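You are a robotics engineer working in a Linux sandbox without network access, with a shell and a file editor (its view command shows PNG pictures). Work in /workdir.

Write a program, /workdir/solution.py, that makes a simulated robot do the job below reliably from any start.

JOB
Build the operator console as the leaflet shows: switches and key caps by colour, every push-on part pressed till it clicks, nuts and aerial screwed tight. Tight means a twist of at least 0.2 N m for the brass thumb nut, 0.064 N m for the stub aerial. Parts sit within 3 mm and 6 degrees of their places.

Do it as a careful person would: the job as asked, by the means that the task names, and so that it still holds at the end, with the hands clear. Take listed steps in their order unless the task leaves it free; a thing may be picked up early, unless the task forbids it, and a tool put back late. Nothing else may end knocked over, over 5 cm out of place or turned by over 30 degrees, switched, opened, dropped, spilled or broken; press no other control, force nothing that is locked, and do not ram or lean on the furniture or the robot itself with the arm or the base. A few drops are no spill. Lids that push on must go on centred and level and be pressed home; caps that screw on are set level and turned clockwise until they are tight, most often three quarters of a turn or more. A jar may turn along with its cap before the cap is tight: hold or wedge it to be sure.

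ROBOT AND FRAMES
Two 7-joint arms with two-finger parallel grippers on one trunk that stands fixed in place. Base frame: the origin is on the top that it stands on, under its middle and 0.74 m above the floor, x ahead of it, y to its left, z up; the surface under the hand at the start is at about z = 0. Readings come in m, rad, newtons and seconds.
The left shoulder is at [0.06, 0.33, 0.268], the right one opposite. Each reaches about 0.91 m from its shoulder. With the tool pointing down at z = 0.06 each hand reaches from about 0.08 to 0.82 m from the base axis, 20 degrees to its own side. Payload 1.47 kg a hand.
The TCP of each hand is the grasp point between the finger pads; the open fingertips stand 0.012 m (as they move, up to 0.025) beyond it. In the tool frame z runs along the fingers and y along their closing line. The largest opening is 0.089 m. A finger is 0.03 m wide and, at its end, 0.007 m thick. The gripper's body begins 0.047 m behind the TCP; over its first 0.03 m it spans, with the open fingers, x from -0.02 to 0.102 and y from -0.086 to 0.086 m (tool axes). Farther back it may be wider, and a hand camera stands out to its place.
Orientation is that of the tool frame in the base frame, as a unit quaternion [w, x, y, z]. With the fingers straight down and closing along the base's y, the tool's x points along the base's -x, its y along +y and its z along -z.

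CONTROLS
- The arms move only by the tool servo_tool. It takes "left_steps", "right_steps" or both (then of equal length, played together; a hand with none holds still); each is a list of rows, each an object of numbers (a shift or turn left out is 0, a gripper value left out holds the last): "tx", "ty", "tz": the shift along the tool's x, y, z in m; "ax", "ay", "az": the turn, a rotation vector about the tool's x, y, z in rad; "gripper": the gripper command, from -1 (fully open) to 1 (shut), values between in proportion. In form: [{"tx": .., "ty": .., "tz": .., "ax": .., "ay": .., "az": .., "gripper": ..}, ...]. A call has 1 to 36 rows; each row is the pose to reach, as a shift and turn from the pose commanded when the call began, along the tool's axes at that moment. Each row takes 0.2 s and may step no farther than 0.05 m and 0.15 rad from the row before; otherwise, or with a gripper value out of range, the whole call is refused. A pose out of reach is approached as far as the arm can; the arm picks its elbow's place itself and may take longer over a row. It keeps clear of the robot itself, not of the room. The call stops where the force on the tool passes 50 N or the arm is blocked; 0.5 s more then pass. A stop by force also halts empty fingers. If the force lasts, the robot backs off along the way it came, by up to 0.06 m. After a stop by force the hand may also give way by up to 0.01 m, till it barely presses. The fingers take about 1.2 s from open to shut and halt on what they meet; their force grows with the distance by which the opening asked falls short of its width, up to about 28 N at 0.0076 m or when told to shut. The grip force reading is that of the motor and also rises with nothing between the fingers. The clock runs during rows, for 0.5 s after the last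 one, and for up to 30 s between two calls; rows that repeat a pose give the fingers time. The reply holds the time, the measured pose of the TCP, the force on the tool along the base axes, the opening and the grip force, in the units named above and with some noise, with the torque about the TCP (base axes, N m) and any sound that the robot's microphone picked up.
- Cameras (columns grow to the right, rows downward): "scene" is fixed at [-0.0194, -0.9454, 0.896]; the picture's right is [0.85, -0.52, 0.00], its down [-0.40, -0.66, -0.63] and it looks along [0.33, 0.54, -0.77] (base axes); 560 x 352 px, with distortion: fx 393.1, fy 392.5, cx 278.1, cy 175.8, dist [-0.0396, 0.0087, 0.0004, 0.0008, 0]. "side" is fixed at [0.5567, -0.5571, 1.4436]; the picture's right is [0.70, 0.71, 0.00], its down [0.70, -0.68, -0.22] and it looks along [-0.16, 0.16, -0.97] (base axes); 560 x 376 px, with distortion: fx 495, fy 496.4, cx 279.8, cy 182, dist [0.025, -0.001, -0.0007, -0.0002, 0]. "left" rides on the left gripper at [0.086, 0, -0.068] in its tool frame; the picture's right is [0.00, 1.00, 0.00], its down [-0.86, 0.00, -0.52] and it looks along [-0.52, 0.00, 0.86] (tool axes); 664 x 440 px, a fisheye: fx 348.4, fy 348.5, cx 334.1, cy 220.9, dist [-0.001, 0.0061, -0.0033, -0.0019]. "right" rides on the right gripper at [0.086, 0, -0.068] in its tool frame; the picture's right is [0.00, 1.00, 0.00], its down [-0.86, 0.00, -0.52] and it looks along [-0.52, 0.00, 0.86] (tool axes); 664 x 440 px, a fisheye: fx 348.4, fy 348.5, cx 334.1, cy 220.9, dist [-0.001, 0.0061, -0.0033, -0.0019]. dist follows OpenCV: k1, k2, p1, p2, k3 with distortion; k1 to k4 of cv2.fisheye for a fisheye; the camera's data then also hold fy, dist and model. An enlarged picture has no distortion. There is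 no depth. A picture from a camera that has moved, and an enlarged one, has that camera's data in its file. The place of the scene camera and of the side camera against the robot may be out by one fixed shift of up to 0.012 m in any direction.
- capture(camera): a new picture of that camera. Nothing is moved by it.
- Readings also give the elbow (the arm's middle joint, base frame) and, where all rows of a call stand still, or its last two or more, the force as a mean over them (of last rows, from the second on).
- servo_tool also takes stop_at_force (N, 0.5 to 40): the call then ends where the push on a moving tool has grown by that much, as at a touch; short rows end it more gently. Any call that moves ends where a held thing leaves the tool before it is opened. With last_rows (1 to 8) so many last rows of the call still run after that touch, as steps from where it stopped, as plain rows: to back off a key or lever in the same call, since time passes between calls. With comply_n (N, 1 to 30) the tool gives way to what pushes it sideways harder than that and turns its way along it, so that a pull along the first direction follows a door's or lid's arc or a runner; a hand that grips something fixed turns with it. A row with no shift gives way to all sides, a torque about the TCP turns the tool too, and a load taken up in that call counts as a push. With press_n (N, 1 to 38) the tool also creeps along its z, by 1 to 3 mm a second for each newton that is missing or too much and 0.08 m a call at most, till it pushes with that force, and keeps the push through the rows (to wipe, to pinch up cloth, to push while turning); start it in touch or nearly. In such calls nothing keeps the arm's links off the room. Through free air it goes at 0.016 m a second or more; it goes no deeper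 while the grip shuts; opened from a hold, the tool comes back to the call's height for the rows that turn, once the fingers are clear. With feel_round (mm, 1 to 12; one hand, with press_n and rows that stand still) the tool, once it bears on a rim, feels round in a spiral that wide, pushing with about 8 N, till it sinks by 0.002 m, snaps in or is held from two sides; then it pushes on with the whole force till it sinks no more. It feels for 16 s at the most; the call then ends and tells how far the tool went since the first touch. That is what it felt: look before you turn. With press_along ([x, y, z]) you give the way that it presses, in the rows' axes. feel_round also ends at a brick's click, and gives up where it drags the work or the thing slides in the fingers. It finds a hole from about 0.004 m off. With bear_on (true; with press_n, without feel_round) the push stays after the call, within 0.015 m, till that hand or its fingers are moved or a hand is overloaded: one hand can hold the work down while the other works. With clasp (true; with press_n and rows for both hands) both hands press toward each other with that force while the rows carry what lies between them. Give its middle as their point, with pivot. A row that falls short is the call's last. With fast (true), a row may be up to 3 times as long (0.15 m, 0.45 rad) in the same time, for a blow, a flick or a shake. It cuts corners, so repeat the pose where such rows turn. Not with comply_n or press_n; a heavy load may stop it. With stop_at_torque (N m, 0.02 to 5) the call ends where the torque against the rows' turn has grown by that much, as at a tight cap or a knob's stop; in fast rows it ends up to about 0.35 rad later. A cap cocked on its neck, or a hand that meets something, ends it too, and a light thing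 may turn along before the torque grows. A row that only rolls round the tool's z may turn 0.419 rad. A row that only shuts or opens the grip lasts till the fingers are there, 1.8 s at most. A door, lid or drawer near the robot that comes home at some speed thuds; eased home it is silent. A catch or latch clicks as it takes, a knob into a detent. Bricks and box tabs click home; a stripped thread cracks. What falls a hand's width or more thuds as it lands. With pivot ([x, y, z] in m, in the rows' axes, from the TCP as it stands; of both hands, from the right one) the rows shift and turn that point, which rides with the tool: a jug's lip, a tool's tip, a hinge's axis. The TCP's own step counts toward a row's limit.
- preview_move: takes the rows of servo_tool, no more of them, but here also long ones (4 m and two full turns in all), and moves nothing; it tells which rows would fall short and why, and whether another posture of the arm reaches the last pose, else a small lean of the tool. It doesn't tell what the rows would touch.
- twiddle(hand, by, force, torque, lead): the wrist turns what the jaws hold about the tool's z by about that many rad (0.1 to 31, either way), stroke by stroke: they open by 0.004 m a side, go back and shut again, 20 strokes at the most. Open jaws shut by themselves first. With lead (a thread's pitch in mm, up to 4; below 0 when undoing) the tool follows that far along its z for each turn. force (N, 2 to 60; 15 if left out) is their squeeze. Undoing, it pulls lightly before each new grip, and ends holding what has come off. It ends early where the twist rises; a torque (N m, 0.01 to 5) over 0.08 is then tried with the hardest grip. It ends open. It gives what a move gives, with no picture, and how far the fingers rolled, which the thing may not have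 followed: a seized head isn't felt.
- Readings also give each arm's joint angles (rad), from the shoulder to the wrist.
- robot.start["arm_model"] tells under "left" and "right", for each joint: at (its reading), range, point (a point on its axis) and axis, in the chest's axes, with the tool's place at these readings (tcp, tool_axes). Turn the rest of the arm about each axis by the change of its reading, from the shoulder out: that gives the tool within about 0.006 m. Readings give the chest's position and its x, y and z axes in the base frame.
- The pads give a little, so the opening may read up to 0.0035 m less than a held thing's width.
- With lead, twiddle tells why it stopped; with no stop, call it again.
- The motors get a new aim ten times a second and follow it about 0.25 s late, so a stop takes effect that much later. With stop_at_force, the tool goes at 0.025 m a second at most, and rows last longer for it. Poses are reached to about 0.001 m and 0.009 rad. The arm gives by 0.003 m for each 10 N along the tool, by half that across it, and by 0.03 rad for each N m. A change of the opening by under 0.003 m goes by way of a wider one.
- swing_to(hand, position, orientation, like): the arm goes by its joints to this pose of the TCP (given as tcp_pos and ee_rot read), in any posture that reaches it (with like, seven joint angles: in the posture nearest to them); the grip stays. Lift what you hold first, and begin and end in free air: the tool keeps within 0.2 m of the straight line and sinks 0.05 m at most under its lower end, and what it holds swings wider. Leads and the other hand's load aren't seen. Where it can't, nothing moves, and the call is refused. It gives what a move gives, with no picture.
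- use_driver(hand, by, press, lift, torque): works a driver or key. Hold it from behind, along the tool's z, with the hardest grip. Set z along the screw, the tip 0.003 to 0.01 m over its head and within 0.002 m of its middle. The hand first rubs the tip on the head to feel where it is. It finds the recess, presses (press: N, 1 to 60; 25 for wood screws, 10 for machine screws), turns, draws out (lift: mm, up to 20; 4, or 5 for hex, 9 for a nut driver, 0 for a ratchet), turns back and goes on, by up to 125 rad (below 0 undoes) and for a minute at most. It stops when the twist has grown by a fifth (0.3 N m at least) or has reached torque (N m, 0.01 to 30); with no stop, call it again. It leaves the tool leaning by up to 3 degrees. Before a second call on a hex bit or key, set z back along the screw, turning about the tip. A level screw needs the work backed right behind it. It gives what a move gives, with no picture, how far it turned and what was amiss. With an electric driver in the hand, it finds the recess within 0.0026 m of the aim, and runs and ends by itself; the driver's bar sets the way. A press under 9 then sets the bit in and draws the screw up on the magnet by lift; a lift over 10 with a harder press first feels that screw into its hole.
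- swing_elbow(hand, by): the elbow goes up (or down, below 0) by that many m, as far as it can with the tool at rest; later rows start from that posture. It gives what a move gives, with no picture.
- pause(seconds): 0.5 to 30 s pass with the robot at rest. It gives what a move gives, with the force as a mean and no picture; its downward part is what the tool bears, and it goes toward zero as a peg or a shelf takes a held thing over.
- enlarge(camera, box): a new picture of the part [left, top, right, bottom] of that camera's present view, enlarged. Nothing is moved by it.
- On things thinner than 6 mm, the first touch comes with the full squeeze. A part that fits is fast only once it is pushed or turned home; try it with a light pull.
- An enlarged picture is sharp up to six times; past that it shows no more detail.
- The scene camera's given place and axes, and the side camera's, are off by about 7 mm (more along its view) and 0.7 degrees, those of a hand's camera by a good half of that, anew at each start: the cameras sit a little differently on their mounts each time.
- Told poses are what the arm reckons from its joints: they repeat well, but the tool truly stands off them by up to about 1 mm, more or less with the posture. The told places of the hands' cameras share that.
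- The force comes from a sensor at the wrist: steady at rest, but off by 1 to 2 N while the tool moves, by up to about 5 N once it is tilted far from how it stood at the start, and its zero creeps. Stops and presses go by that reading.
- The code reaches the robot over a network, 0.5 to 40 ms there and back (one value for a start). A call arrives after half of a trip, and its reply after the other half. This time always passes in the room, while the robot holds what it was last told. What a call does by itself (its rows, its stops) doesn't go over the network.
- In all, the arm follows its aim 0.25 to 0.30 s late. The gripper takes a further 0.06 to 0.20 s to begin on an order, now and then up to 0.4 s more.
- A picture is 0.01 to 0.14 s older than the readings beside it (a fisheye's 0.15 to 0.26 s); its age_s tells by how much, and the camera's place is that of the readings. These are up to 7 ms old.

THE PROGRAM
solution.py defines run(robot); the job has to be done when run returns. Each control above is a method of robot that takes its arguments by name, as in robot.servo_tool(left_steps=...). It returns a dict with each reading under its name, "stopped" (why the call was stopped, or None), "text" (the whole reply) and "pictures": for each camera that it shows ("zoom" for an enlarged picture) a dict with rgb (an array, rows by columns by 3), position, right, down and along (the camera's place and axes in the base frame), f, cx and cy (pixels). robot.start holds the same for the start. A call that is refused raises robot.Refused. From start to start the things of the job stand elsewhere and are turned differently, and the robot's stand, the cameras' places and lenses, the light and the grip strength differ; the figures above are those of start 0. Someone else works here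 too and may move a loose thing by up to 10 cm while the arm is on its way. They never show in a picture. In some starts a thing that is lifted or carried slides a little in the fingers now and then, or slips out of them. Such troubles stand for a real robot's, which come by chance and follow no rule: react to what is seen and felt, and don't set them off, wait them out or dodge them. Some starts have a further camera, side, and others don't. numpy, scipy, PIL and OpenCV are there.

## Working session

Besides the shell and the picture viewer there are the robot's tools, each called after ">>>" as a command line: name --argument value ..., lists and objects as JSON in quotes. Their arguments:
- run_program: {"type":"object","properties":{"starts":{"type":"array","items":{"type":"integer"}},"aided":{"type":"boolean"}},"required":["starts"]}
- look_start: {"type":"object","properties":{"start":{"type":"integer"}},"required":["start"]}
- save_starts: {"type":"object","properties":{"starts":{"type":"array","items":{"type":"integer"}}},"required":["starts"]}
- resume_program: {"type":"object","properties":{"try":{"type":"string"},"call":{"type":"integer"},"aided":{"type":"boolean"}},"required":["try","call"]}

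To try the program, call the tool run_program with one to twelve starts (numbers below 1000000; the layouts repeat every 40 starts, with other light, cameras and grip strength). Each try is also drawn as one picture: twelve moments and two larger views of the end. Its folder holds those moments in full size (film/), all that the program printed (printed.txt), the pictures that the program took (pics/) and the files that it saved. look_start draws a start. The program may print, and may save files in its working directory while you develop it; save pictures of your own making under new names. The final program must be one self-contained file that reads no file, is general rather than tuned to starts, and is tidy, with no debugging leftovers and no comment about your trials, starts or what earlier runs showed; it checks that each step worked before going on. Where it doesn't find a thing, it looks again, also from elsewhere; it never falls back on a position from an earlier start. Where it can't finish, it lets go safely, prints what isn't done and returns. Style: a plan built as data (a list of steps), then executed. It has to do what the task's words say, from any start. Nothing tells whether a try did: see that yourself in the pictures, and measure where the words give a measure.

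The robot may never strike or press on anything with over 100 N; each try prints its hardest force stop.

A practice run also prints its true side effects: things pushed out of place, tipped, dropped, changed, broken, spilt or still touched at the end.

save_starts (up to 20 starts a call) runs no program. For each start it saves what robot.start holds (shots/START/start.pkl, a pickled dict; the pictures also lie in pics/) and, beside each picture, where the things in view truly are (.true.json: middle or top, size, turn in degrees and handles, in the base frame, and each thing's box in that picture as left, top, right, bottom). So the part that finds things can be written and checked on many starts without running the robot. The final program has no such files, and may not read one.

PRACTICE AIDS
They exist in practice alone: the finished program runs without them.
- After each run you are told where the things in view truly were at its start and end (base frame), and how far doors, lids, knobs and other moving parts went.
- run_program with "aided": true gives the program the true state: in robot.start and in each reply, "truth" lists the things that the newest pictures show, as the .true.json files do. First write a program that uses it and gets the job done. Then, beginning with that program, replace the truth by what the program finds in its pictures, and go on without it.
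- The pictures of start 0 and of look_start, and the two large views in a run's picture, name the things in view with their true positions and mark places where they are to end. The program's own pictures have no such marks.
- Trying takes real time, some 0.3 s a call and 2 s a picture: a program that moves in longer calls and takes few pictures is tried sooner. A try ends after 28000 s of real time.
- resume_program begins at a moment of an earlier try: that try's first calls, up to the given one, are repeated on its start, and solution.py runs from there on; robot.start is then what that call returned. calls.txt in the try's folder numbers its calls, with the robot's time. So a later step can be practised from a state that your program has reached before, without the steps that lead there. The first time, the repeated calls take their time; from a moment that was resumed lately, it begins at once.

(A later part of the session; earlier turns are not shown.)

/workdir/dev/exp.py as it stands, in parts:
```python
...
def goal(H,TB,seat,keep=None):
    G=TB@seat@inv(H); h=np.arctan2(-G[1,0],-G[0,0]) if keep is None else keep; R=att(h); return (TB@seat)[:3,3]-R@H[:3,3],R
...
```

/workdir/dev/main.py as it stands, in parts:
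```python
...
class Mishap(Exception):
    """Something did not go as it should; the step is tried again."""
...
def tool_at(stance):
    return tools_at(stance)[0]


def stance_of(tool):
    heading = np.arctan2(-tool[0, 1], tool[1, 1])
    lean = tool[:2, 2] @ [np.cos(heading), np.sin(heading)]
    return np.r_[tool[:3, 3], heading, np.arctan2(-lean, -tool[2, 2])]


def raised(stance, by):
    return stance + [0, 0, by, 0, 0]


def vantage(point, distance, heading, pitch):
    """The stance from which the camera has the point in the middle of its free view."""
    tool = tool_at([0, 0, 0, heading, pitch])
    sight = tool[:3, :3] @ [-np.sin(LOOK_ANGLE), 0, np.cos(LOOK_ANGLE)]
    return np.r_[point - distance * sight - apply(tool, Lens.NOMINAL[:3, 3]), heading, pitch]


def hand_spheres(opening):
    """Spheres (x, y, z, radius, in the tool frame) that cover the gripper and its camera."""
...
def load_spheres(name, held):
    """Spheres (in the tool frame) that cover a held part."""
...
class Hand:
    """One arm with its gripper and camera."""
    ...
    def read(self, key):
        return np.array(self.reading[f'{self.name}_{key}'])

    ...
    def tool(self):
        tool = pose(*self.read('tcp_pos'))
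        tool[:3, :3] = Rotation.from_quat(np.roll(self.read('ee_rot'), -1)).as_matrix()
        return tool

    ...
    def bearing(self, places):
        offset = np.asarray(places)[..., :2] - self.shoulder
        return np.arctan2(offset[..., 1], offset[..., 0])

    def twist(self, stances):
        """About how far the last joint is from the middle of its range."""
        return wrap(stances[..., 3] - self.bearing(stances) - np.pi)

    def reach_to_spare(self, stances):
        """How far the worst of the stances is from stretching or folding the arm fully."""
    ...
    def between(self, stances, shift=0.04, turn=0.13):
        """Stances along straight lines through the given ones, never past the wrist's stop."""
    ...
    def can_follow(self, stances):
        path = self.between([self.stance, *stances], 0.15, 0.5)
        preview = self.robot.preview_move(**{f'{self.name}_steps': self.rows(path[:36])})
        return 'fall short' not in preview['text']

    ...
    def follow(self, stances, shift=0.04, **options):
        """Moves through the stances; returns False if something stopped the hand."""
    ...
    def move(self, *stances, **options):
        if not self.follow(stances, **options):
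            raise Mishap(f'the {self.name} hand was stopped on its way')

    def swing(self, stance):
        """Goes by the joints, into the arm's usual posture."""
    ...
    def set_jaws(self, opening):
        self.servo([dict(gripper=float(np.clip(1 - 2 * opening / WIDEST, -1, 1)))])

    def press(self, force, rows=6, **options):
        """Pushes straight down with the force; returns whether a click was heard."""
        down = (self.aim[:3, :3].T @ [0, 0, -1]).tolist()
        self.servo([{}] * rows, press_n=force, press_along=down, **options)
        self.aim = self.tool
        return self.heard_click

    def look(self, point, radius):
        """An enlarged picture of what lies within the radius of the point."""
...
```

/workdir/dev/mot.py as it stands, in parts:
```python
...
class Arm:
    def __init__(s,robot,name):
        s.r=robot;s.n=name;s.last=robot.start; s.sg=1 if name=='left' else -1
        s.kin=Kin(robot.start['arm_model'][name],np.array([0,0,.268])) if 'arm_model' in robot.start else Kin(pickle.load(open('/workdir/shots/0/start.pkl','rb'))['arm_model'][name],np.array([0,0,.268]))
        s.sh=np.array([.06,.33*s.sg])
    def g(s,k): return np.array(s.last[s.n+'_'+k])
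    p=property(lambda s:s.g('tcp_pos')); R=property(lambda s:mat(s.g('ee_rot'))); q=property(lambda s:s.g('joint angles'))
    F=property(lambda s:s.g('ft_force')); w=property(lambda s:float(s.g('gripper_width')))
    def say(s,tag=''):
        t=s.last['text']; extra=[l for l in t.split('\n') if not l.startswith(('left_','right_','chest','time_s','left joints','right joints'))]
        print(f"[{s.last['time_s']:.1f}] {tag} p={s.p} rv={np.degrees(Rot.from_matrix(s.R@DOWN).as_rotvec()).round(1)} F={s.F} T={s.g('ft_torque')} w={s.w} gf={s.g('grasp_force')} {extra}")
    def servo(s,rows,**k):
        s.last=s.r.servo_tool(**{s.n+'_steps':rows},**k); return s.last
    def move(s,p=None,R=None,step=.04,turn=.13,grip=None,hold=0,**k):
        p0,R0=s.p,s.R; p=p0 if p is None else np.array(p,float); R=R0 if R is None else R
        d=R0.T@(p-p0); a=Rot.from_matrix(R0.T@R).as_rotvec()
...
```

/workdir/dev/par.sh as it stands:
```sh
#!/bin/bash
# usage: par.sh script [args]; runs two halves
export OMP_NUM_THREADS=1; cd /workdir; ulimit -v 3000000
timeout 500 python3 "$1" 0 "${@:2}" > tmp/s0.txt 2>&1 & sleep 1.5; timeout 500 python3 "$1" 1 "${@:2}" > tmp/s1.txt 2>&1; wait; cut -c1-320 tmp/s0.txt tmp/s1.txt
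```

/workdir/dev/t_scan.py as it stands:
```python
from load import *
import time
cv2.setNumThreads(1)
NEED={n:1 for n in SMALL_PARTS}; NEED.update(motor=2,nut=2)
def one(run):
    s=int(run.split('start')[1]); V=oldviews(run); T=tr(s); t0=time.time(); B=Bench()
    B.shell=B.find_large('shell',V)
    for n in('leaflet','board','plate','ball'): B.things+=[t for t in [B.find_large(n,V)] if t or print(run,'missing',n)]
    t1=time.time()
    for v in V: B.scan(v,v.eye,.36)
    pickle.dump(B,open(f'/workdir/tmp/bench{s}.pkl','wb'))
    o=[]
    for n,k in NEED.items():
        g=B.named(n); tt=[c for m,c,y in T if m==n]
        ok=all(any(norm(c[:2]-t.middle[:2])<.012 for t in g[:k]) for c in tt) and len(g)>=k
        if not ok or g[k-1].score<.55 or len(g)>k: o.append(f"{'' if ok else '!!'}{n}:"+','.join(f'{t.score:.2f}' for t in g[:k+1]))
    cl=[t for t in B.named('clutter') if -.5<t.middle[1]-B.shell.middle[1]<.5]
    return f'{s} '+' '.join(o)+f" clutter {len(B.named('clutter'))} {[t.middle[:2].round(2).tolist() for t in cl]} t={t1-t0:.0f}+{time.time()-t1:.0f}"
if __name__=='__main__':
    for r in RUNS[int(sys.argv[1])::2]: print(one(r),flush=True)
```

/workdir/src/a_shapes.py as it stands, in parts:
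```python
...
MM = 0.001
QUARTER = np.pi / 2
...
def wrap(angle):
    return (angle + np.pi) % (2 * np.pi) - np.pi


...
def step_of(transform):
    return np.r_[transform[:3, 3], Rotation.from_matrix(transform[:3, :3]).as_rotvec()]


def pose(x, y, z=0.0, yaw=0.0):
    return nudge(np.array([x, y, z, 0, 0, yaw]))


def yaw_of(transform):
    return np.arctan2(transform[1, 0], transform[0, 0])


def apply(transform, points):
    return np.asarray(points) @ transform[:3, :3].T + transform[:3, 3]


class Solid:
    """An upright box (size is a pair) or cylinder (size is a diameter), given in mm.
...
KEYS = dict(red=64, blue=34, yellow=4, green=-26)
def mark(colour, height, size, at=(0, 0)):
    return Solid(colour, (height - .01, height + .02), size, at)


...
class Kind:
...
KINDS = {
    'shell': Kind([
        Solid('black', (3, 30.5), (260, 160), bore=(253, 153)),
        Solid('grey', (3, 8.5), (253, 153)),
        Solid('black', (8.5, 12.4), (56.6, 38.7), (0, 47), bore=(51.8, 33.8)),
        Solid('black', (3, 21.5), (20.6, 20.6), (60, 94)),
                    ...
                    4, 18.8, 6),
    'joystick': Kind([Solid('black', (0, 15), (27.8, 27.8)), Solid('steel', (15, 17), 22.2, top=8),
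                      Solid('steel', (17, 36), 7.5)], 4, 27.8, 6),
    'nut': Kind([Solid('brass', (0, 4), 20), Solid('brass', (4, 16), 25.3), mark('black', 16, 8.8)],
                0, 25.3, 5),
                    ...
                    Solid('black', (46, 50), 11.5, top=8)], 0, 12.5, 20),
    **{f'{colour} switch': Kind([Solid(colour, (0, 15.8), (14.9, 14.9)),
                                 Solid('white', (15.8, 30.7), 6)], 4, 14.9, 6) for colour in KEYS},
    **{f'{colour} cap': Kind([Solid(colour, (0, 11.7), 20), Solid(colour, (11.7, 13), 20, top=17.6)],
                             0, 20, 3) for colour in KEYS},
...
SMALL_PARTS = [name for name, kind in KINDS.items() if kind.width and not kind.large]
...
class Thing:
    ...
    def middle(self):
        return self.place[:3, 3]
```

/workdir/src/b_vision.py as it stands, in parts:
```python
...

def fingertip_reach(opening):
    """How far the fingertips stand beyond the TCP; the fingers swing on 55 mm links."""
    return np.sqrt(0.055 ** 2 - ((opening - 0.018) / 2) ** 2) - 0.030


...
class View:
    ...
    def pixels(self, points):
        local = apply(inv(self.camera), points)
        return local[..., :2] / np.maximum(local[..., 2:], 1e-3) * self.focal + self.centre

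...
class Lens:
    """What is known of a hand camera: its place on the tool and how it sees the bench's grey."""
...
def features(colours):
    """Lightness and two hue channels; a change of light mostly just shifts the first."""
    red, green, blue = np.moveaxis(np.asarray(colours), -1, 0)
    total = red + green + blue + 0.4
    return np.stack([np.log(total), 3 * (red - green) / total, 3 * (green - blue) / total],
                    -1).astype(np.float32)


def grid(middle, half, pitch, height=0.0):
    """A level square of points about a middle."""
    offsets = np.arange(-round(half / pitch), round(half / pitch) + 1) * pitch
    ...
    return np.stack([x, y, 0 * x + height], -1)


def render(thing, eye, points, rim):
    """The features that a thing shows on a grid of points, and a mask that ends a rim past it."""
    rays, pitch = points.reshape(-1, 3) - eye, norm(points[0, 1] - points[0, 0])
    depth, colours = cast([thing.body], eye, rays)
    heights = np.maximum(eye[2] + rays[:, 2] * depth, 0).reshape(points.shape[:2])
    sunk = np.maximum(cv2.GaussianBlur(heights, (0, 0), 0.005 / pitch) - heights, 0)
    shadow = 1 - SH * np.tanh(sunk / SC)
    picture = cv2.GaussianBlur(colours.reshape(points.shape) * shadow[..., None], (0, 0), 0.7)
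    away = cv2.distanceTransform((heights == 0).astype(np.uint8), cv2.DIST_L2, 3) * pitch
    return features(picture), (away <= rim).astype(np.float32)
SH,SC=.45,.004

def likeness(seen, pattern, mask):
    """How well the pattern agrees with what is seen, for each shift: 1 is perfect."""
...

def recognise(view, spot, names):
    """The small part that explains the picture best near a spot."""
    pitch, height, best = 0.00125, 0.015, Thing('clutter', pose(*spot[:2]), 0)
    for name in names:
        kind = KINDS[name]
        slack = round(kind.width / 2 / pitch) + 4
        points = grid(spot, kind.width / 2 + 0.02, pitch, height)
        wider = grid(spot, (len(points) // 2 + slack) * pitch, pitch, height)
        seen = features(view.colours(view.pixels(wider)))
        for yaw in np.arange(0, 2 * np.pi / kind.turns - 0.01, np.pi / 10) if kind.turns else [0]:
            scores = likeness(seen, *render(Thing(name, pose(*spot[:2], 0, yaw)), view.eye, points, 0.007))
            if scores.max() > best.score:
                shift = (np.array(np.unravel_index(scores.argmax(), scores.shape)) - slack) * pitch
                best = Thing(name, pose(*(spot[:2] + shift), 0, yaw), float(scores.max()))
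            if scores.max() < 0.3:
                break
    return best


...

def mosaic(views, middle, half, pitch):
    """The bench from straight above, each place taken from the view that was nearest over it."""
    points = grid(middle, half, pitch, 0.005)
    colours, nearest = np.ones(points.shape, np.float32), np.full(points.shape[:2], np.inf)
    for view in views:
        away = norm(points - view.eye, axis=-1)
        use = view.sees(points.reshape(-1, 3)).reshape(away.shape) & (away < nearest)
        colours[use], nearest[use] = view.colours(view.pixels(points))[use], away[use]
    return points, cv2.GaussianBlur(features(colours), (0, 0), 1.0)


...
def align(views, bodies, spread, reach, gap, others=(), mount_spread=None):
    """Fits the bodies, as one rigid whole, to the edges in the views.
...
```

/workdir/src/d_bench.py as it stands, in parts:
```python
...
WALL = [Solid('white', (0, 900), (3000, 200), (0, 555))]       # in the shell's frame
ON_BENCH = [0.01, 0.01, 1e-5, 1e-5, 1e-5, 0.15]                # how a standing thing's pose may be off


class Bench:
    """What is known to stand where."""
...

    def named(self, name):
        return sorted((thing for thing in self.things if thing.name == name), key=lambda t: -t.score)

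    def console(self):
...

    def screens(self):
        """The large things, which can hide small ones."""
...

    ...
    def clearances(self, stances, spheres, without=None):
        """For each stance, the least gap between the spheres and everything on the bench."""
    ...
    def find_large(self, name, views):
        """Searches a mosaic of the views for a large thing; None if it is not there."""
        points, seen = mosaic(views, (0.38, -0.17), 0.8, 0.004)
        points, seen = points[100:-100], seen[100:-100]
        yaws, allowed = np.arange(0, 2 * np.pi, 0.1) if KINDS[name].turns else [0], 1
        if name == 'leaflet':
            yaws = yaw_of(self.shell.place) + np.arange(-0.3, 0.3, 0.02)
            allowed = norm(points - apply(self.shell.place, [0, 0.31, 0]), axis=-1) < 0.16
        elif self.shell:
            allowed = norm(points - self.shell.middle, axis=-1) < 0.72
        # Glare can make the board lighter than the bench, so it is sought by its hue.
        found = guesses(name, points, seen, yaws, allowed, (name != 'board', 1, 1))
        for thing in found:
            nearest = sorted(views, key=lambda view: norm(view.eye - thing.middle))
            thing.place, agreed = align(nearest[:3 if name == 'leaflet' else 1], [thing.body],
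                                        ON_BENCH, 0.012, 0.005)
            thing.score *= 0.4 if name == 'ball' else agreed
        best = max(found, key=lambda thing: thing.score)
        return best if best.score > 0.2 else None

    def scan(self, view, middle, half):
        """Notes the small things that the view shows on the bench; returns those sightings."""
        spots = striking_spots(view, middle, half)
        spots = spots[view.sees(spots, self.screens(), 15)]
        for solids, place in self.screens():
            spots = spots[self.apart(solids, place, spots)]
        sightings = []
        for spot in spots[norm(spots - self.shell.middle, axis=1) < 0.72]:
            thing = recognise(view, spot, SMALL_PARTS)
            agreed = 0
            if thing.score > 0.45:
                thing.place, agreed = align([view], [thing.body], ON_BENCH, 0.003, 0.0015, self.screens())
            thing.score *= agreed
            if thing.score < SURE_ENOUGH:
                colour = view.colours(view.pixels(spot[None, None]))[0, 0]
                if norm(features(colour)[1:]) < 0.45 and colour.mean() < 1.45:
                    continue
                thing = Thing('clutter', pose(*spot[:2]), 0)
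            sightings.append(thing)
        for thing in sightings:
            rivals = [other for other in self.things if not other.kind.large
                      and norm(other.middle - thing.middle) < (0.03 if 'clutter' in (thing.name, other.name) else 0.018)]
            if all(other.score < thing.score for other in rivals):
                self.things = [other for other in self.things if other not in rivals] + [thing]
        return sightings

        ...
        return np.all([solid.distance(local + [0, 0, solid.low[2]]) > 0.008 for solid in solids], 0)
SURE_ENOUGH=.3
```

```bash
cd /workdir/src; python3 - <<'E'
a=open('a_shapes.py').read()
i=a.index("    'nut': Kind("); j=a.index("    **{f'{colour} switch'")
a=a[:i]+'''    'nut': Kind([Solid('brass', (0, 5.5), 18), Solid('brass', (5.5, 16), 25.3), mark('black', 16, 8.8)],
                0, 25.3, 5),
    'knob': Kind([Solid('orange', (0, 16), 27.8)], 0, 27.8, 4),
    'grip': Kind([Solid('black', (0, 14), 18), Solid('black', (14, 18), 18, top=25),
                  Solid('black', (18, 32), 25), Solid('black', (32, 37), 25, top=19)], 0, 25, 16),
    'aerial': Kind([Solid('black', (0, 15.3), 18.8), Solid('black', (15.3, 18.5), 18.8, top=15.8),
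                    Solid('black', (18.5, 46), 15.8, top=13.8),
                    Solid('black', (46, 50), 13.8, top=9.5)], 0, 15.5, 21),
'''+a[j:]
open('a_shapes.py','w').write(a)
b=open('b_vision.py').read()
i=b.index('def recognise('); j=b.index('def mosaic')
b=b[:i]+'''def resemblance(view, spot, name):
    """The pose near a spot in which a small part best explains the picture."""
    kind, pitch, height = KINDS[name], 0.00125, 0.015
    slack = round(kind.width / 2 / pitch) + 4
    points = grid(spot, kind.width / 2 + 0.02, pitch, height)
    wider = grid(spot, (len(points) // 2 + slack) * pitch, pitch, height)
    seen, best = features(view.colours(view.pixels(wider))), Thing(name, pose(*spot[:2]), 0)
    for yaw in np.arange(0, 2 * np.pi / kind.turns - 0.01, np.pi / 10) if kind.turns else [0]:
        scores = likeness(seen, *render(Thing(name, pose(*spot[:2], 0, yaw)), view.eye, points, 0.007))
        if scores.max() > best.score:
            shift = (np.array(np.unravel_index(scores.argmax(), scores.shape)) - slack) * pitch
            best = Thing(name, pose(*(spot[:2] + shift), 0, yaw), float(scores.max()))
        if scores.max() < 0.25:
            break
    return best


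def recognise(view, spot, screens):
    """The small part whose colours and edges agree best with the picture near a spot."""
    found = sorted((resemblance(view, spot, name) for name in SMALL_PARTS), key=lambda t: -t.score)
    for rank, thing in enumerate(found):
        agreed = 0
        if rank < 3 and thing.score > max(0.4, found[0].score - 0.2):
            thing.place, agreed = align([view], [thing.body], ON_BENCH, 0.003, 0.0015, screens)
        thing.score *= agreed
    return max(found, key=lambda thing: thing.score)


def striking_spots(view, middle, half):
    """Places just over the bench that are more coloured, lighter or far darker than their surroundings."""
    points = grid(middle, half, 0.002, 0.015)
    colours = view.colours(view.pixels(points))
    around = cv2.medianBlur(np.clip(colours * 100, 0, 255).astype(np.uint8), 45) / 100
    change = features(colours) - features(around)
    vivid = norm(change[..., 1:], axis=-1) + 1.5 * np.maximum(change[..., 0], 0)
    dark = 2 * np.maximum(-change[..., 0] - 0.55, 0)
    contrast = cv2.GaussianBlur(np.minimum(vivid + dark, 1), (0, 0), 3)
    return points[(contrast > 0.12) & (contrast == cv2.dilate(contrast, np.ones((13, 13))))]


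'''+b[j:]
b=b.replace("def fingertip_reach(",'''# How far the pose of a thing that stands on the bench may be off: x, y, z and three turns.
ON_BENCH = [0.01, 0.01, 1e-5, 1e-5, 1e-5, 0.15]


def fingertip_reach(''',1).replace("SH,SC=.45,.004\n","\n").replace("1 - SH * np.tanh(sunk / SC)","1 - 0.45 * np.tanh(sunk / 0.004)")
open('b_vision.py','w').write(b)
d=open('d_bench.py').read()
d=d.replace("ON_BENCH = [0.01, 0.01, 1e-5, 1e-5, 1e-5, 0.15]                # how a standing thing's pose may be off\n","SURE_ENOUGH = 0.3       # the least score with which a sighting counts as a part\n").replace("SURE_ENOUGH=.3\n","")
i=d.index("            thing = recognise("); j=d.index("            if thing.score < SURE_ENOUGH")
d=d[:i]+"            thing = recognise(view, spot, self.screens())\n"+d[j:]
d=d.replace("""            thing.score *= 0.4 if name == 'ball' else agreed
""","""            thing.score *= {'ball': 0.4, 'leaflet': 0.3 + agreed}.get(name, agreed)
""")
open('d_bench.py','w').write(d)
E
cat > e_job.py <<'E'
# ------------------------------------------------------------------------------ the plan

@dataclass
class Step:
    part: str
    seat: tuple             # of the part's foot, in the shell's frame
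    entry: float            # height of the foot at which the part first meets the console
    fixing: str             # 'click', 'lay' or 'screw'
    yaw: float = 0.0
    torque: float = 0.0     # N m, for screwed parts

    @property
    def place(self):
        return pose(*np.multiply(self.seat, MM), self.yaw)


PLAN = [
    *(Step('motor', (x, 47, 8.5), 14, 'click') for x in (-68, 68)),
    Step('battery', (0, 47, 8.5), 13, 'lay', yaw=QUARTER),
    Step('board', (0, -26, 10), 22, 'lay'),
    Step('encoder', (68, -2, 13), 17, 'click'),
    Step('joystick', (-72, -22, 13), 17, 'click'),
    *(Step(f'{colour} switch', (x, -44, 13), 17, 'click') for colour, x in KEYS.items()),
    Step('plate', (0, 0, 30.5), 49, 'lay'),
    *(Step('nut', (x, 30, 33.5), 44, 'screw', torque=0.2) for x in (-112, 112)),
    *(Step(f'{colour} cap', (x, -44, 36), 44, 'click') for colour, x in KEYS.items()),
    Step('knob', (68, -2, 36), 46, 'click'),
    Step('grip', (-72, -22, 38), 49, 'click'),
    Step('aerial', (60, 94, 21.5), 29, 'screw', torque=0.064),
]

SURVEY = [(0.23, -0.15), (0.52, -0.15), (0.52, -0.45), (0.50, -0.75), (0.23, -0.75), (0.25, -0.45),
          (0.23, 0.15), (0.52, 0.15), (0.52, 0.45), (0.25, 0.45)]
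ROOMY = 0.012           # a gap that is ample
NARROW = 0.002          # the least gap that the fingers go into
CARRY_HEIGHT = 0.065    # of a carried part's foot
HOVER_HEIGHT = 0.08     # of the empty fingertips
JAW_PLAY = 0.012        # how much wider than a part the jaws open to take it


@dataclass
class Grasp:
    hand: Hand
    stance: np.ndarray
    held: np.ndarray        # the part's pose in the tool frame
    cost: float


# ------------------------------------------------------------------------------ the work

class Builder:
    def __init__(self, robot):
        self.robot, self.bench = robot, Bench()
        self.hands = [Hand(robot, 'right'), Hand(robot, 'left')]
        self.random = np.random.default_rng(0)

    # ---- getting about

    def gaps(self, hand, stances, opening=None, load=None, without=None):
        spheres = hand_spheres(hand.opening if opening is None else opening)
        if load:
            spheres = np.vstack([spheres, load_spheres(load.name, load.place)])
        return self.bench.clearances(stances, spheres, without)

    def routes(self, hand, goal):
        """Clear ways to the goal, the shortest first: straight, or through one or two other stances."""
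        start = hand.stance
        least = min(ROOMY, 0.8 * self.gaps(hand, [start, goal], load=hand.load).min())

        def detour(share):
            via = start + share * (goal - start)
            via[:3] += self.random.normal(0, [0.1, 0.1, 0.04]) * self.random.uniform(0.3, 1.5)
            via[2] = max(via[2], min(start[2], goal[2]))
            via[3] = self.random.choice([start[3], goal[3], hand.bearing(via) + self.random.uniform(0.6, 5.7)])
            return via

        def length(stances):
            return norm(np.diff(hand.between([start, start, *stances]), axis=0) * [1, 1, 1, 0.1, 0.1], axis=1).sum()

        def candidates():
            yield [goal]
            for shares in ([0.5], [0.15, 0.85]):
                yield from sorted(([*map(detour, shares), goal] for _ in range(250)), key=length)

        for stances in candidates():
            path = hand.between([start, *stances], 0.015, 0.08)
            if hand.reach_to_spare(path) > min(0, hand.reach_to_spare(start)) - 0.002:
                if all(self.gaps(hand, path[first::4], load=hand.load).min() > least
                       for first in range(min(4, len(path)))):
                    yield stances

    def rise(self, hand):
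        """Lifts the hand, or the part in it, above the things on the bench."""
        lowest = hand.aim[2, 3] - fingertip_reach(hand.opening) - HOVER_HEIGHT
        if hand.load:
            lowest = (hand.aim @ hand.load.place)[2, 3] - CARRY_HEIGHT
        if lowest < -0.003:
            hand.move(raised(hand.stance, -lowest), shift=0.02)

    def go(self, hand, goal, then=()):
        """Travels to the goal if it, and the stances that are to follow, can be reached."""
        other = self.hands[hand is self.hands[0]]
        if norm(other.stance[:3] - other.rest[:3]) > 0.02 and goal is not hand.rest:
            self.park(other)
        self.rise(hand)
        for _, stances in zip(range(3), self.routes(hand, goal)):
            if hand.can_follow([*stances, *then]):
                hand.move(*stances)
                return True
        return False

    def park(self, hand):
        if not self.go(hand, hand.rest):
            hand.follow([raised(hand.stance, 0.33 - hand.stance[2])])
            hand.swing(hand.rest)

    # ---- looking

    def observe(self, point, distance, hands=None, heading=None):
        """A view of the point and what lies around it, from as straight above as can be."""
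        point, options = np.r_[point[:2], 0.0], []
        for hand in hands or self.hands:
            for turn in np.arange(-2.4, 2.5, 0.6):
                for pitch in (0.75, 0.55, 0.36, 0.18, 0):
                    stance = vantage(point, distance, hand.bearing(point) + np.pi + turn, pitch)
                    off = turn if heading is None else 5 * wrap(stance[3] - heading)
                    cost = abs(pitch - LOOK_ANGLE) + 0.1 * abs(off) + norm(point[:2] - hand.shoulder)
                    if hand.reach_to_spare(stance) > 0.02:
                        options.append((cost, hand, stance))
        options = [option for option in sorted(options, key=lambda option: option[0])
                   if self.gaps(option[1], option[2], WIDEST)[0] > 2 * ROOMY]
        for _, hand, stance in options[:6]:
            if self.go(hand, stance):
                if hand.opening < WIDEST - 0.005:
                    hand.set_jaws(WIDEST)
                return hand.look(point, 0.52 * distance)
        return None

    def survey(self):
        """Finds the shell and all that lies around it, and calibrates the cameras on the way."""
        bench = self.bench
        for hand in self.hands:
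            hand.move(raised(hand.stance, max(0.35 - hand.stance[2], 0)))
            hand.swing(hand.rest)
        views = [view for spot in SURVEY if (view := self.observe(spot, 0.42))]
        for hand in self.hands:
            near = [view.image[::8, ::8] for view in views if view.lens is hand.lens][:2]
            hand.lens.grey = np.percentile(near, 45, axis=(0, 1, 2))
        bench.shell = bench.find_large('shell', views)
        if bench.shell is None:
            raise Mishap('the shell was not found')
        bench.note_large(views)
        for hand in self.hands[::-1]:
            self.calibrate(hand, views)
        bench.note_large(views)
        for leaflet in bench.named('leaflet'):
            beside = [self.observe(apply(leaflet.place, [x, 0, 0]), 0.36) for x in (0.3, -0.3)]
            views += [view for view in beside if view]
        for view in views:
            bench.scan(view, view.eye, 0.36)

    def calibrate(self, hand, views):
        """Finds how the camera truly sits on the hand, by viewing one large thing from all round."""
        subject = self.bench.shell
        if norm(subject.middle[:2] - hand.shoulder) > 0.62:
            subject = min([subject, *self.bench.named('plate'), *self.bench.named('board')],
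                          key=lambda thing: abs(norm(thing.middle[:2] - hand.shoulder) - 0.4))
        close = []
        for turn, pitch, distance in ((-2.3, 0, 0.2), (-1.1, 0.4, 0.3), (0, 0, 0.3), (1.1, 0.4, 0.22), (2.3, 0, 0.26)):
            stance = vantage(subject.middle, distance, hand.bearing(subject.middle) + np.pi + turn, pitch)
            if hand.reach_to_spare(stance) > 0 and self.gaps(hand, stance)[0] > 2 * ROOMY and self.go(hand, stance):
                close.append(hand.look(subject.middle, 0.15))
        if len(close) > 1:
            for reach in (0.02, 0.004):
                subject.place, agreed = align(close, [subject.body], [0.01, 0.01, 3e-4, 1e-3, 1e-3, 0.05], reach,
                                              0.004, mount_spread=[0.005] * 3 + [0.008] * 3)

    def find(self, name):
        """The likeliest loose part of that name; it is sought anew if none is known."""
        bench = self.bench
        spots = sorted(SURVEY, key=lambda spot: norm(spot - bench.shell.middle[:2]))
        spots = bench.clues + spots + [np.add(spot, (0.08, 0.15)) for spot in spots]
        bench.clues = []
        while not bench.named(name):
            if not spots:
                raise Mishap(f'the {name} was not found')
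            spot = spots.pop(0)
            view = self.observe(np.add(spot[:2], self.random.normal(0, 0.015, 2)), 0.38)
            if view and KINDS[name].large:
                bench.note_large([view], [name])
            elif view:
                bench.scan(view, view.eye, 0.36)
        return bench.named(name)

    # ---- choosing how to hold a part

    def grasps(self, hand, thing, pitches):
        """The ways in which the hand can take the thing from where it stands."""
        kind = thing.kind
        count = {0: 16, 4: 4}.get(kind.turns, 2)
        for turn in np.arange(count) * 2 * np.pi / count:
            heading = yaw_of(thing.place) * bool(kind.turns) + turn
            for pitch in pitches:
                # A leaning finger takes the part nearer to its lower corner.
                aside = 0 if kind.large else -0.016 * pitch
                corner = (0.0048 if kind.large else 0.0025) + (0.0155 - abs(aside)) * abs(np.sin(pitch))
                tips = apply(thing.place, kind.hold) * [1, 1, 0] + [0, 0, max(kind.tips, corner)]
                turned = tool_at([0, 0, 0, heading, pitch])
                stance = np.r_[tips - apply(turned, [aside, 0, fingertip_reach(kind.width)]), heading, pitch]
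                path = np.array([raised(stance, by) for by in (0, 0.012, 0.03, 0.07)])
                spare = hand.reach_to_spare(path)
                if spare < 0:
                    continue
                gap = self.bench.clearances(path, hand_spheres(kind.width + JAW_PLAY), thing).min()
                if gap > NARROW:
                    place = thing.place if kind.turns in (1, 2) else pose(*thing.middle, heading)
                    cost = 3 * max(0, 1 - gap / ROOMY) + max(0, 1 - spare / 0.04) + 2 * abs(pitch)
                    cost += 0.15 * abs(hand.twist(stance)) + self.random.uniform(0, 0.2)
                    yield Grasp(hand, stance, inv(tool_at(stance)) @ place, cost)

    def seatings(self, hand, step, held):
        """The stances, best first, in which the hand can bring a part so held to its seat."""
        kind, options = KINDS[step.part], []
        count = kind.turns or 12
        for turn in np.arange(count) * 2 * np.pi / count:
            stance = stance_of(self.bench.shell.place @ step.place @ pose(0, 0, 0, turn) @ inv(held))
            path = np.array([raised(stance, by) for by in (0, 0.012, 0.03, 0.06)])
            spare = hand.reach_to_spare(path)
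            if spare > 0:
                gap = self.bench.clearances(path, hand_spheres(kind.width + 0.006)).min()
                ease = abs(hand.twist(stance)) * (1 if step.fixing == 'screw' else 0.15)
                if gap > 0:
                    options.append((3 * max(0, 1 - gap / 0.006) + max(0, 1 - spare / 0.06) + ease, stance))
        return sorted(options, key=lambda option: option[0])

    def direct_grasps(self, thing, step):
        """The grasps, best first, from which the part can go straight to its seat."""
        options = []
        for hand in self.hands:
            seatings = None
            for grasp in self.grasps(hand, thing, (0, 0.25, -0.25) if thing.kind.large else (0,)):
                if seatings is None or thing.kind.large:
                    seatings = self.seatings(hand, step, grasp.held)
                if seatings:
                    grasp.cost += seatings[0][0] + 0.3 * (norm(hand.stance[:3] - hand.rest[:3]) < 0.02)
                    options.append(grasp)
        return sorted(options, key=lambda grasp: grasp.cost)

    def any_grasps(self, thing):
        options = [grasp for hand in self.hands for grasp in self.grasps(hand, thing, (0, 0.25, -0.25, 0.5, -0.5))]
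        return sorted(options, key=lambda grasp: grasp.cost)

    # ---- handling

    def measure(self, hand, thing):
        """Looks closely at the thing and its neighbours; raises a mishap if it has gone."""
        bench = self.bench
        bench.things.remove(thing)
        if thing.kind.large:
            view = hand.look(thing.middle, 0.16)
            place, agreed = align([view], [thing.body], ON_BENCH, 0.008, 0.003, bench.screens())
            found = [Thing(thing.name, place, agreed)] * int(agreed > 0.55)
            bench.things += found
        else:
            view = hand.look(thing.middle, 0.075)
            bench.things = [other for other in bench.things if norm(other.middle - thing.middle) > 0.02]
            bench.scan(view, thing.middle, 0.085)
            found = [other for other in bench.named(thing.name) if norm(other.middle - thing.middle) < 0.02]
        if not found:
            bench.clues.append(thing.middle)
            raise Mishap(f'the {thing.name} is not where it was')
        return found[0]

    def pick(self, thing, choices):
        """Takes the thing by the best of the grasps that choices gives for it; returns the hand."""
        opening = thing.kind.width + JAW_PLAY
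        for grasp in choices(thing)[:6]:
            hand = grasp.hand
            above = raised(grasp.stance, HOVER_HEIGHT - thing.kind.tips + 0.05 * thing.kind.large)
            self.rise(hand)
            hand.set_jaws(opening + 0.02)
            if self.go(hand, above, then=[grasp.stance]):
                break
        else:
            return None
        thing = self.measure(hand, thing)
        alike = [option for option in choices(thing) if option.hand is hand
                 and norm(wrap(option.stance[3:] - grasp.stance[3:])) < 0.2]
        if not alike:
            raise Mishap(f'the {thing.name} must be taken another way')
        grasp = alike[0]
        hand.set_jaws(opening)
        hand.move(raised(grasp.stance, 0.055 - thing.kind.tips))
        if not hand.follow([grasp.stance], 0.01, stop_at_force=7):
            raise Mishap(f'the fingers met something beside the {thing.name}')
        hand.set_jaws(0)
        if abs(hand.opening + 0.001 - thing.kind.width) > 0.0035:
            hand.set_jaws(opening)
            raise Mishap(f'the fingers did not close on the {thing.name}')
        self.bench.things.remove(thing)
        held = inv(hand.tool) @ tool_at(grasp.stance) @ grasp.held
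        # The jaws centre the part and square it to themselves.
        hand.load = Thing(thing.name, grasp.held.copy())
        hand.load.place[[0, 2], 3] = held[[0, 2], 3]
        self.rise(hand)
        return hand

    def release(self, hand, play):
        hand.load = None
        hand.set_jaws(hand.opening + play)
        hand.aim = hand.tool

    def set_down(self, hand, step):
        """Stands the held part on a free spot from which it can be taken to its seat."""
        load, bench = hand.load, self.bench
        here = hand.aim @ load.place
        spots = [(x, y) for x in np.arange(0.12, 0.5, 0.03)
                 for y in bench.shell.middle[1] + np.arange(-0.42, 0.43, 0.03)]
        spots.sort(key=lambda spot: norm(spot - here[:2, 3]) + 0.5 * norm(spot - bench.shell.middle[:2]))
        footprint = load_spheres(load.name, np.diag([-1.0, 1, -1, 1]))
        for room in (0.029, 0.018, 0.008):
            for spot in spots:
                for yaw in yaw_of(here) + np.array([0, 1, -1, 2, -2, 3, -3, 4]) * np.pi / 4:
                    if bench.clearances([*spot, 0, yaw, 0], footprint)[0] < room:
                        if load.kind.large:
                            continue
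                        break
                    thing = Thing(load.name, pose(*spot, 0, yaw))
                    stance = stance_of(thing.place @ inv(load.place))
                    path = np.array([raised(stance, by) for by in (0, 0.03, CARRY_HEIGHT)])
                    if (hand.reach_to_spare(path) < 0.015
                            or self.gaps(hand, path, load.kind.width + JAW_PLAY).min() < min(room, ROOMY)):
                        continue
                    options = self.direct_grasps(thing, step)
                    if options and options[0].cost < 2.2 and self.go(hand, path[-1], then=[stance]):
                        hand.move(raised(stance, 0.015))
                        hand.follow([raised(stance, -0.003)], 0.002, stop_at_force=3)
                        self.release(hand, JAW_PLAY)
                        bench.things.append(thing)
                        self.rise(hand)
                        return
        raise Mishap(f'there is no room to put the {load.name} down')

    def fetch(self, step):
        """Gets the step's part into a hand that can seat it, by way of the bench if need be."""
        for _ in range(3):
            thing = self.find(step.part)[0]
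            options = self.direct_grasps(thing, step)
            if options and options[0].cost < 3.2:
                if hand := self.pick(thing, lambda thing: self.direct_grasps(thing, step)):
                    return hand
            hand = self.pick(thing, self.any_grasps)
            if hand is None:
                raise Mishap(f'the {step.part} cannot be reached')
            self.set_down(hand, step)
        raise Mishap(f'no good hold on the {step.part} was found')

    def line_up(self, hand, step):
        """Brings the held part over its seat, looks at both, and returns the stance that seats it."""
        bench, load = self.bench, hand.load
        lift = max(step.entry + 16 - step.seat[2], 28) * MM
        for _, stance in self.seatings(hand, step, load.place)[:4]:
            if self.go(hand, raised(stance, max(lift, CARRY_HEIGHT - step.seat[2] * MM)), then=[stance]):
                break
        else:
            raise Mishap(f'the seat of the {step.part} cannot be reached')
        hand.move(raised(stance, lift))
        seat = (bench.shell.place @ step.place)[:3, 3]
        view = hand.look(seat + [0, 0, lift / 2], 0.16 if load.kind.large else 0.05)
        gap = 0.003 if load.kind.large else 0.001
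        expected = view.tool @ load.place
        place, agreed = align([view], [(load.kind.solids, expected)], [0.002, 0.0005, 0.002, 0.005, 0.03, 0.01],
                              0.003, gap, bench.console())
        trace('held', agreed, step_of(inv(expected) @ place), view=view, bodies=[(load.kind.solids, place)])
        shell, agreed = align([view], bench.console(), [0.002, 0.002, 1e-5, 1e-5, 1e-5, 0.003], 0.003, 2 * gap,
                              [(load.kind.solids, place)])
        trace('seat', agreed, step_of(inv(bench.shell.place @ step.place) @ shell @ step.place))
        turn = inv(bench.shell.place) @ tool_at(stance)
        if agreed > 0.4:
            bench.shell.place = shell
        trace('', view=view, bodies=bench.console())
        stance = stance_of(bench.shell.place @ turn)
        return stance

    def insert(self, hand, step, stance):
        hand.move(raised(stance, (step.entry - step.seat[2] + 3) * MM))
        miss = step_of(inv(tool_at(raised(stance, (step.entry - step.seat[2] + 3) * MM))) @ hand.tool)
        trace('miss', miss)
        def say(tag):
            trace(tag, 'gap', round((hand.tool[2, 3] - stance[2]) / MM, 1), 'xy', ((hand.tool[:2, 3] - stance[:2]) / MM).round(1), 'F', hand.read('ft_force'), 'T', hand.read('ft_torque'), 'w', hand.opening, extra(hand))
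        hand.follow([raised(stance, -0.003)], 0.0015, stop_at_force=3)
        say('touch')
        clicked = hand.heard_click
        if step.fixing == 'screw':
            hand.press(5); say('press5')
            for i in range(3):
                hand.reading = self.robot.twiddle(hand=hand.name, by=25, force=15, torque=1.4 * step.torque, lead=1.25)
                hand.aim = hand.tool
                say('twiddle')
                if hand.reading['stopped']: break
            hand.load = None
        else:
            for force in (7, 12, 20, 28, 36):
                if clicked: break
                clicked = hand.press(force); say(f'press{force}')
            hand.follow([raised(hand.stance, 0.012)], 0.001, stop_at_force=3 + abs(hand.read('ft_force')[2])); say('pull')
            if hand.tool[2, 3] - stance[2] > 0.004:
                hand.follow([raised(stance, -0.003)], 0.0015, stop_at_force=3); say('back')
            self.release(hand, 0.006)
        hand.move(raised(hand.stance, 0.035), shift=0.01)
        bench = self.bench
        place = bench.shell.place @ step.place
        view = hand.look(place[:3, 3] + [0, 0, .01], 0.16 if KINDS[step.part].large else 0.04)
        got, agreed = align([view], [(KINDS[step.part].solids, place)], [3e-4, 3e-4, 0.005, 1e-3, 1e-3, 0.02], 0.005, 0.003 if KINDS[step.part].large else 0.001, bench.console())
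        trace('after', agreed, step_of(inv(place) @ got), view=view, bodies=[(KINDS[step.part].solids, got)])

    def carry_out(self, step):
        hand = self.fetch(step)
        self.insert(hand, step, self.line_up(hand, step))
        self.bench.fitted.append(Thing(step.part, step.place))
        self.rise(hand)


def run(robot):
    builder = Builder(robot)
    builder.survey()
    for step in PLAN:
        trace('=====', step.part)
        for attempt in range(4):
            try:
                builder.carry_out(step)
                break
            except Mishap as mishap:
                print(f'{step.part}: {mishap}')
                for hand in builder.hands:
                    if hand.load:
                        builder.set_down(hand, step)
        else:
            return
    for hand in builder.hands:
        builder.park(hand)
E
python3 - <<'E'
d=open('/workdir/src/d_bench.py').read()
d=d.replace("""    def named(self""","""        self.clues = []         # places near which something went missing

    def named(self""").replace("touched\n\n        self.clues","touched\n        self.clues")
d=d.replace("""    def scan(self""","""    def note_large(self, views, names=('leaflet', 'ball', 'board', 'plate')):
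        for name in names:
            if thing := self.find_large(name, views):
                self.things = [other for other in self.things if other.name != name] + [thing]

    def scan(self""")
open('/workdir/src/d_bench.py','w').write(d)
E
cat > z_debug.py <<'E'


# ---- debug
import pickle, time as _time, traceback as _tb, os as _os
_LOG = open('log.txt', 'w', buffering=1); _T0 = _time.time(); _STATE = {}; _VIEWS = []
_os.makedirs('v', exist_ok=True)
def _fmt(a):
    if isinstance(a, np.ndarray) and a.shape == (6,): return f'{(a[:3]*1000).round(1).tolist()}mm {(a[3:]*1000).round().astype(int).tolist()}mrad'
    if isinstance(a, np.ndarray): return str(a.round(3).tolist())
    if isinstance(a, float): return f'{a:.4g}' if abs(a) < .1 else f'{a:.2f}'
    return str(a)
def trace(*a, view=None, bodies=()):
    if view is not None:
        view.rec.setdefault('bodies', []).append([(s, p.copy()) for s, p in bodies]); view.rec['tag'] += ' ' + str(a[0]); view.rec['mount'] = view.lens.mount.copy()
    if a[0]: print(f"[{_STATE.get('t', 0):.0f}/{_time.time()-_T0:.0f}]", *map(_fmt, a), *([f"v{view.rec['i']}"] if view is not None else []), file=_LOG)
def extra(hand): return [l for l in hand.reading['text'].split('\n') if not l.startswith(('left_', 'right_', 'chest', 'time_s'))]
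_look = Hand.look
def _look2(self, point, radius):
    v = _look(self, point, radius); p = _STATE['zoom']; i = len(_VIEWS); cv2.imwrite(f'v/{i}.png', p['rgb'][:, :, ::-1])
    v.rec = dict(i=i, f=p['f'], cx=p['cx'], cy=p['cy'], tool=v.tool, w=self.opening, hand=self.name, mount=self.lens.mount.copy(), grey=self.lens.grey, tag='', t=_STATE.get('t'), point=np.array(point), load=self.load and (self.load.name, self.load.place.copy()), q=self.read('joint angles'))
    _VIEWS.append(v.rec); return v
Hand.look = _look2
def _wrap(cls, name, after):
    f = getattr(cls, name)
    def g(self, *a, **k):
        try: r = f(self, *a, **k)
        except Mishap as e: trace(name, 'MISHAP', e); raise
        after(self, r, *a, **k); return r
    setattr(cls, name, g)
_d = lambda t: f'{t.name}({t.middle[0]:.3f},{t.middle[1]:.3f},{np.degrees(yaw_of(t.place)):.0f};{t.score:.2f})'
_wrap(Builder, 'calibrate', lambda s, r, h, *a: trace('mount', h.name, step_of(inv(Lens.NOMINAL) @ h.lens.mount), _d(s.bench.shell), s.bench.shell.middle))
_wrap(Builder, 'survey', lambda s, r: trace('survey', *map(_d, [t for t in s.bench.things if t.name != 'clutter'])))
_wrap(Builder, 'measure', lambda s, r, h, t: trace('measured', _d(r), 'moved', ((r.middle - t.middle)[:2] * 1000).round(1), f'v{len(_VIEWS)-1}'))
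_wrap(Builder, 'pick', lambda s, r, *a: trace('picked', *((r.name, 'w', r.opening, 'gf', float(r.read('grasp_force')), r.stance.round(2), 'q', r.read('joint angles').round(1).tolist()) if r else ('NONE',))))
_wrap(Builder, 'go', lambda s, r, h, g, **k: r or trace('no way', h.name, g))
_wrap(Builder, 'set_down', lambda s, r, h, *a: trace('set down', _d(s.bench.things[-1])))
_wrap(Builder, 'observe', lambda s, r, p, *a, **k: s.bench.shell and trace('observe', np.array(p[:2]), r and f"v{r.rec['i']}"))
class _Spy:
    def __init__(s, r): s._r = r; s.start = r.start; s.Refused = r.Refused
    def __getattr__(s, n):
        def f(**k):
            r = getattr(s._r, n)(**k); _STATE['t'] = r.get('time_s', _STATE.get('t', 0)); _STATE['n'] = _STATE.get('n', 0) + 1
            if n == 'enlarge': _STATE['zoom'] = r['pictures']['zoom']
            if n == 'preview_move' and 'short' in r['text']: trace('preview', r['text'][:200])
            odd = [l for l in r['text'].split('\n') if l.startswith('heard') and 'snap' not in l]
            if odd or (r['stopped'] and 'stop_at_force' not in k and n != 'twiddle'): trace('!!', n, r['stopped'], odd)
            return r
        return f
_init = Builder.__init__
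def _init2(self, robot): _STATE['b'] = self; _init(self, robot)
Builder.__init__ = _init2
_co = Builder.carry_out
def _co2(self, step):
    _STATE.setdefault('snaps', []).append(pickle.dumps(dict(call=_STATE['n'], step=next(i for i, s in enumerate(PLAN) if s is step), shell=self.bench.shell.place, things=[(t.name, t.place, t.score) for t in self.bench.things], fitted=[(t.name, t.place) for t in self.bench.fitted], lens=[(h.lens.mount, h.lens.grey) for h in self.hands])))
    trace('call', _STATE['n']); return _co(self, step)
Builder.carry_out = _co2
_run = run
def run(robot):
    try: _run(_Spy(robot))
    except Exception: print(_tb.format_exc()[-900:]); trace(_tb.format_exc())
    finally:
        for r in _VIEWS: r['bodies'] = [[([s.__dict__ for s in so], p) for so, p in b] for b in r.get('bodies', [])]
        pickle.dump(dict(views=_VIEWS, snaps=_STATE.get('snaps'), grey={h.name: h.lens.grey for h in _STATE['b'].hands}), open('log.pkl', 'wb')); trace('end')
E
cd /workdir; cat > dev/build.sh <<'E'
#!/bin/bash
cd /workdir; cat src/[a-z]_*.py > solution.py; python3 -m py_compile solution.py && echo built $(wc -l < solution.py)
E
chmod +x dev/build.sh; dev/build.sh; dev/par.sh dev/t_scan.py
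```

```text
built 1312
0 grip:0.81,0.32 aerial:0.94,0.35 clutter 9 [] t=5+13
2  clutter 9 [[-0.05, -0.09], [-0.05, 0.27]] t=5+11
10 encoder:0.40 grip:0.88,0.54 aerial:0.89,0.63 clutter 9 [] t=5+10
16 !!encoder:0.67 grip:0.82,0.32 blue switch:0.77,0.73 clutter 5 [[-0.04, 0.27]] t=5+10
18 encoder:0.42 clutter 3 [] t=5+13
34 !!encoder: grip:0.91,0.38 aerial:0.95,0.36 clutter 12 [[-0.05, -0.09], [-0.04, 0.08]] t=6+13
8 grip:0.85,0.30 aerial:0.94,0.39 clutter 10 [[0.3, -0.18]] t=6+11
1 grip:0.89,0.34 aerial:0.87,0.37 clutter 8 [] t=5+14
3  clutter 9 [] t=5+11
12 knob:0.69,0.30 grip:0.89,0.40 aerial:0.91,0.42 clutter 9 [[-0.04, 0.27]] t=5+11
17 encoder:0.52 clutter 8 [[0.54, 0.21], [0.58, 0.22], [0.65, 0.2]] t=5+11
26 encoder:0.46 clutter 7 [[-0.05, -0.08], [-0.05, 0.08], [0.42, 0.57]] t=5+8
35 battery:0.55 grip:0.92,0.36 aerial:0.91,0.44 clutter 12 [] t=6+11
9 grip:0.84,0.39 aerial:0.95,0.41 clutter 2 [] t=6+12
```

>>> run_program --starts '[0]'

```text
start 0: the program ran to its end; ended at 14 s after 8 calls; force stops 0; side effects: none; picture: runs/013_start0/film.png
truly, at the start (base frame, m): battery pack middle [0.507, -0.023, 0.01], turned -110.0 degrees; circuit board middle [0.275, -0.595, 0.009], turned -92.0 degrees; face plate middle [0.212, -0.014, 0.009], turned -23.0 degrees; rumble motor middle [0.421, -0.129, 0.011], turned -118.0 degrees; brass thumb nut middle [0.526, 0.077, 0.008], turned -148.0 degrees; rumble motor middle [0.487, -0.37, 0.011], turned 29.0 degrees; brass thumb nut middle [0.486, -0.212, 0.008], turned -102.0 degrees; joystick module middle [0.487, -0.096, 0.018], turned -63.0 degrees; joystick grip middle [0.15, -0.621, 0.019], turned 28.0 degrees; encoder module middle [0.351, -0.779, 0.017], turned -2.0 degrees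; speed knob middle [0.382, -0.717, 0.008], turned 0.0 degrees; green key switch middle [0.349, -0.598, 0.016], turned -99.0 degrees; green key cap middle [0.376, -0.48, 0.007], turned -55.0 degrees; yellow key switch middle [0.415, -0.505, 0.016], turned -87.0 degrees; yellow key cap middle [0.523, -0.603, 0.007], turned -67.0 degrees; blue key switch middle [0.446, -0.604, 0.016], turned -102.0 degrees
truly, at the end (base frame, m): battery pack middle [0.507, -0.023, 0.01], turned -110.0 degrees; circuit board middle [0.275, -0.595, 0.009], turned -92.0 degrees; face plate middle [0.212, -0.014, 0.009], turned -23.0 degrees; rumble motor middle [0.421, -0.129, 0.011], turned -118.0 degrees; brass thumb nut middle [0.526, 0.077, 0.008], turned -148.0 degrees; rumble motor middle [0.487, -0.37, 0.011], turned 29.0 degrees; brass thumb nut middle [0.486, -0.212, 0.008], turned -102.0 degrees; joystick module middle [0.487, -0.096, 0.018], turned -63.0 degrees; joystick grip middle [0.15, -0.621, 0.019], turned 28.0 degrees; encoder module middle [0.351, -0.779, 0.017], turned -2.0 degrees; speed knob middle [0.382, -0.717, 0.008], turned 0.0 degrees; green key switch middle [0.349, -0.598, 0.016], turned -99.0 degrees; green key cap middle [0.376, -0.48, 0.007], turned -55.0 degrees; yellow key switch middle [0.415, -0.505, 0.016], turned -87.0 degrees; yellow key cap middle [0.523, -0.603, 0.007], turned -67.0 degrees; blue key switch middle [0.446, -0.604, 0.016], turned -102.0 degrees
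y", line 1234, in run
    builder.survey()
    ~~~~~~~~~~~~~~^^
  File "solution.py", line 1275, in g
    try: r = f(self, *a, **k)
             ~^^^^^^^^^^^^^^^
  File "solution.py", line 953, in survey
    views = [view for spot in SURVEY if (view := self.observe(spot, 0.42))]
                                                 ~~~~~~~~~~~~^^^^^^^^^^^^
  File "solution.py", line 1275, in g
    try: r = f(self, *a, **k)
             ~^^^^^^^^^^^^^^^
  File "solution.py", line 941, in observe
    if self.go(hand, stance):
       ~~~~~~~^^^^^^^^^^^^^^
  File "solution.py", line 1275, in g
    try: r = f(self, *a, **k)
             ~^^^^^^^^^^^^^^^
  File "solution.py", line 916, in go
    hand.move(*stances)
    ~~~~~~~~~^^^^^^^^^^
  File "solution.py", line 670, in move
    raise Mishap(f'the {self.name} hand was stopped on its way')
<run_path>.Mishap: the right hand was stopped on its way
```

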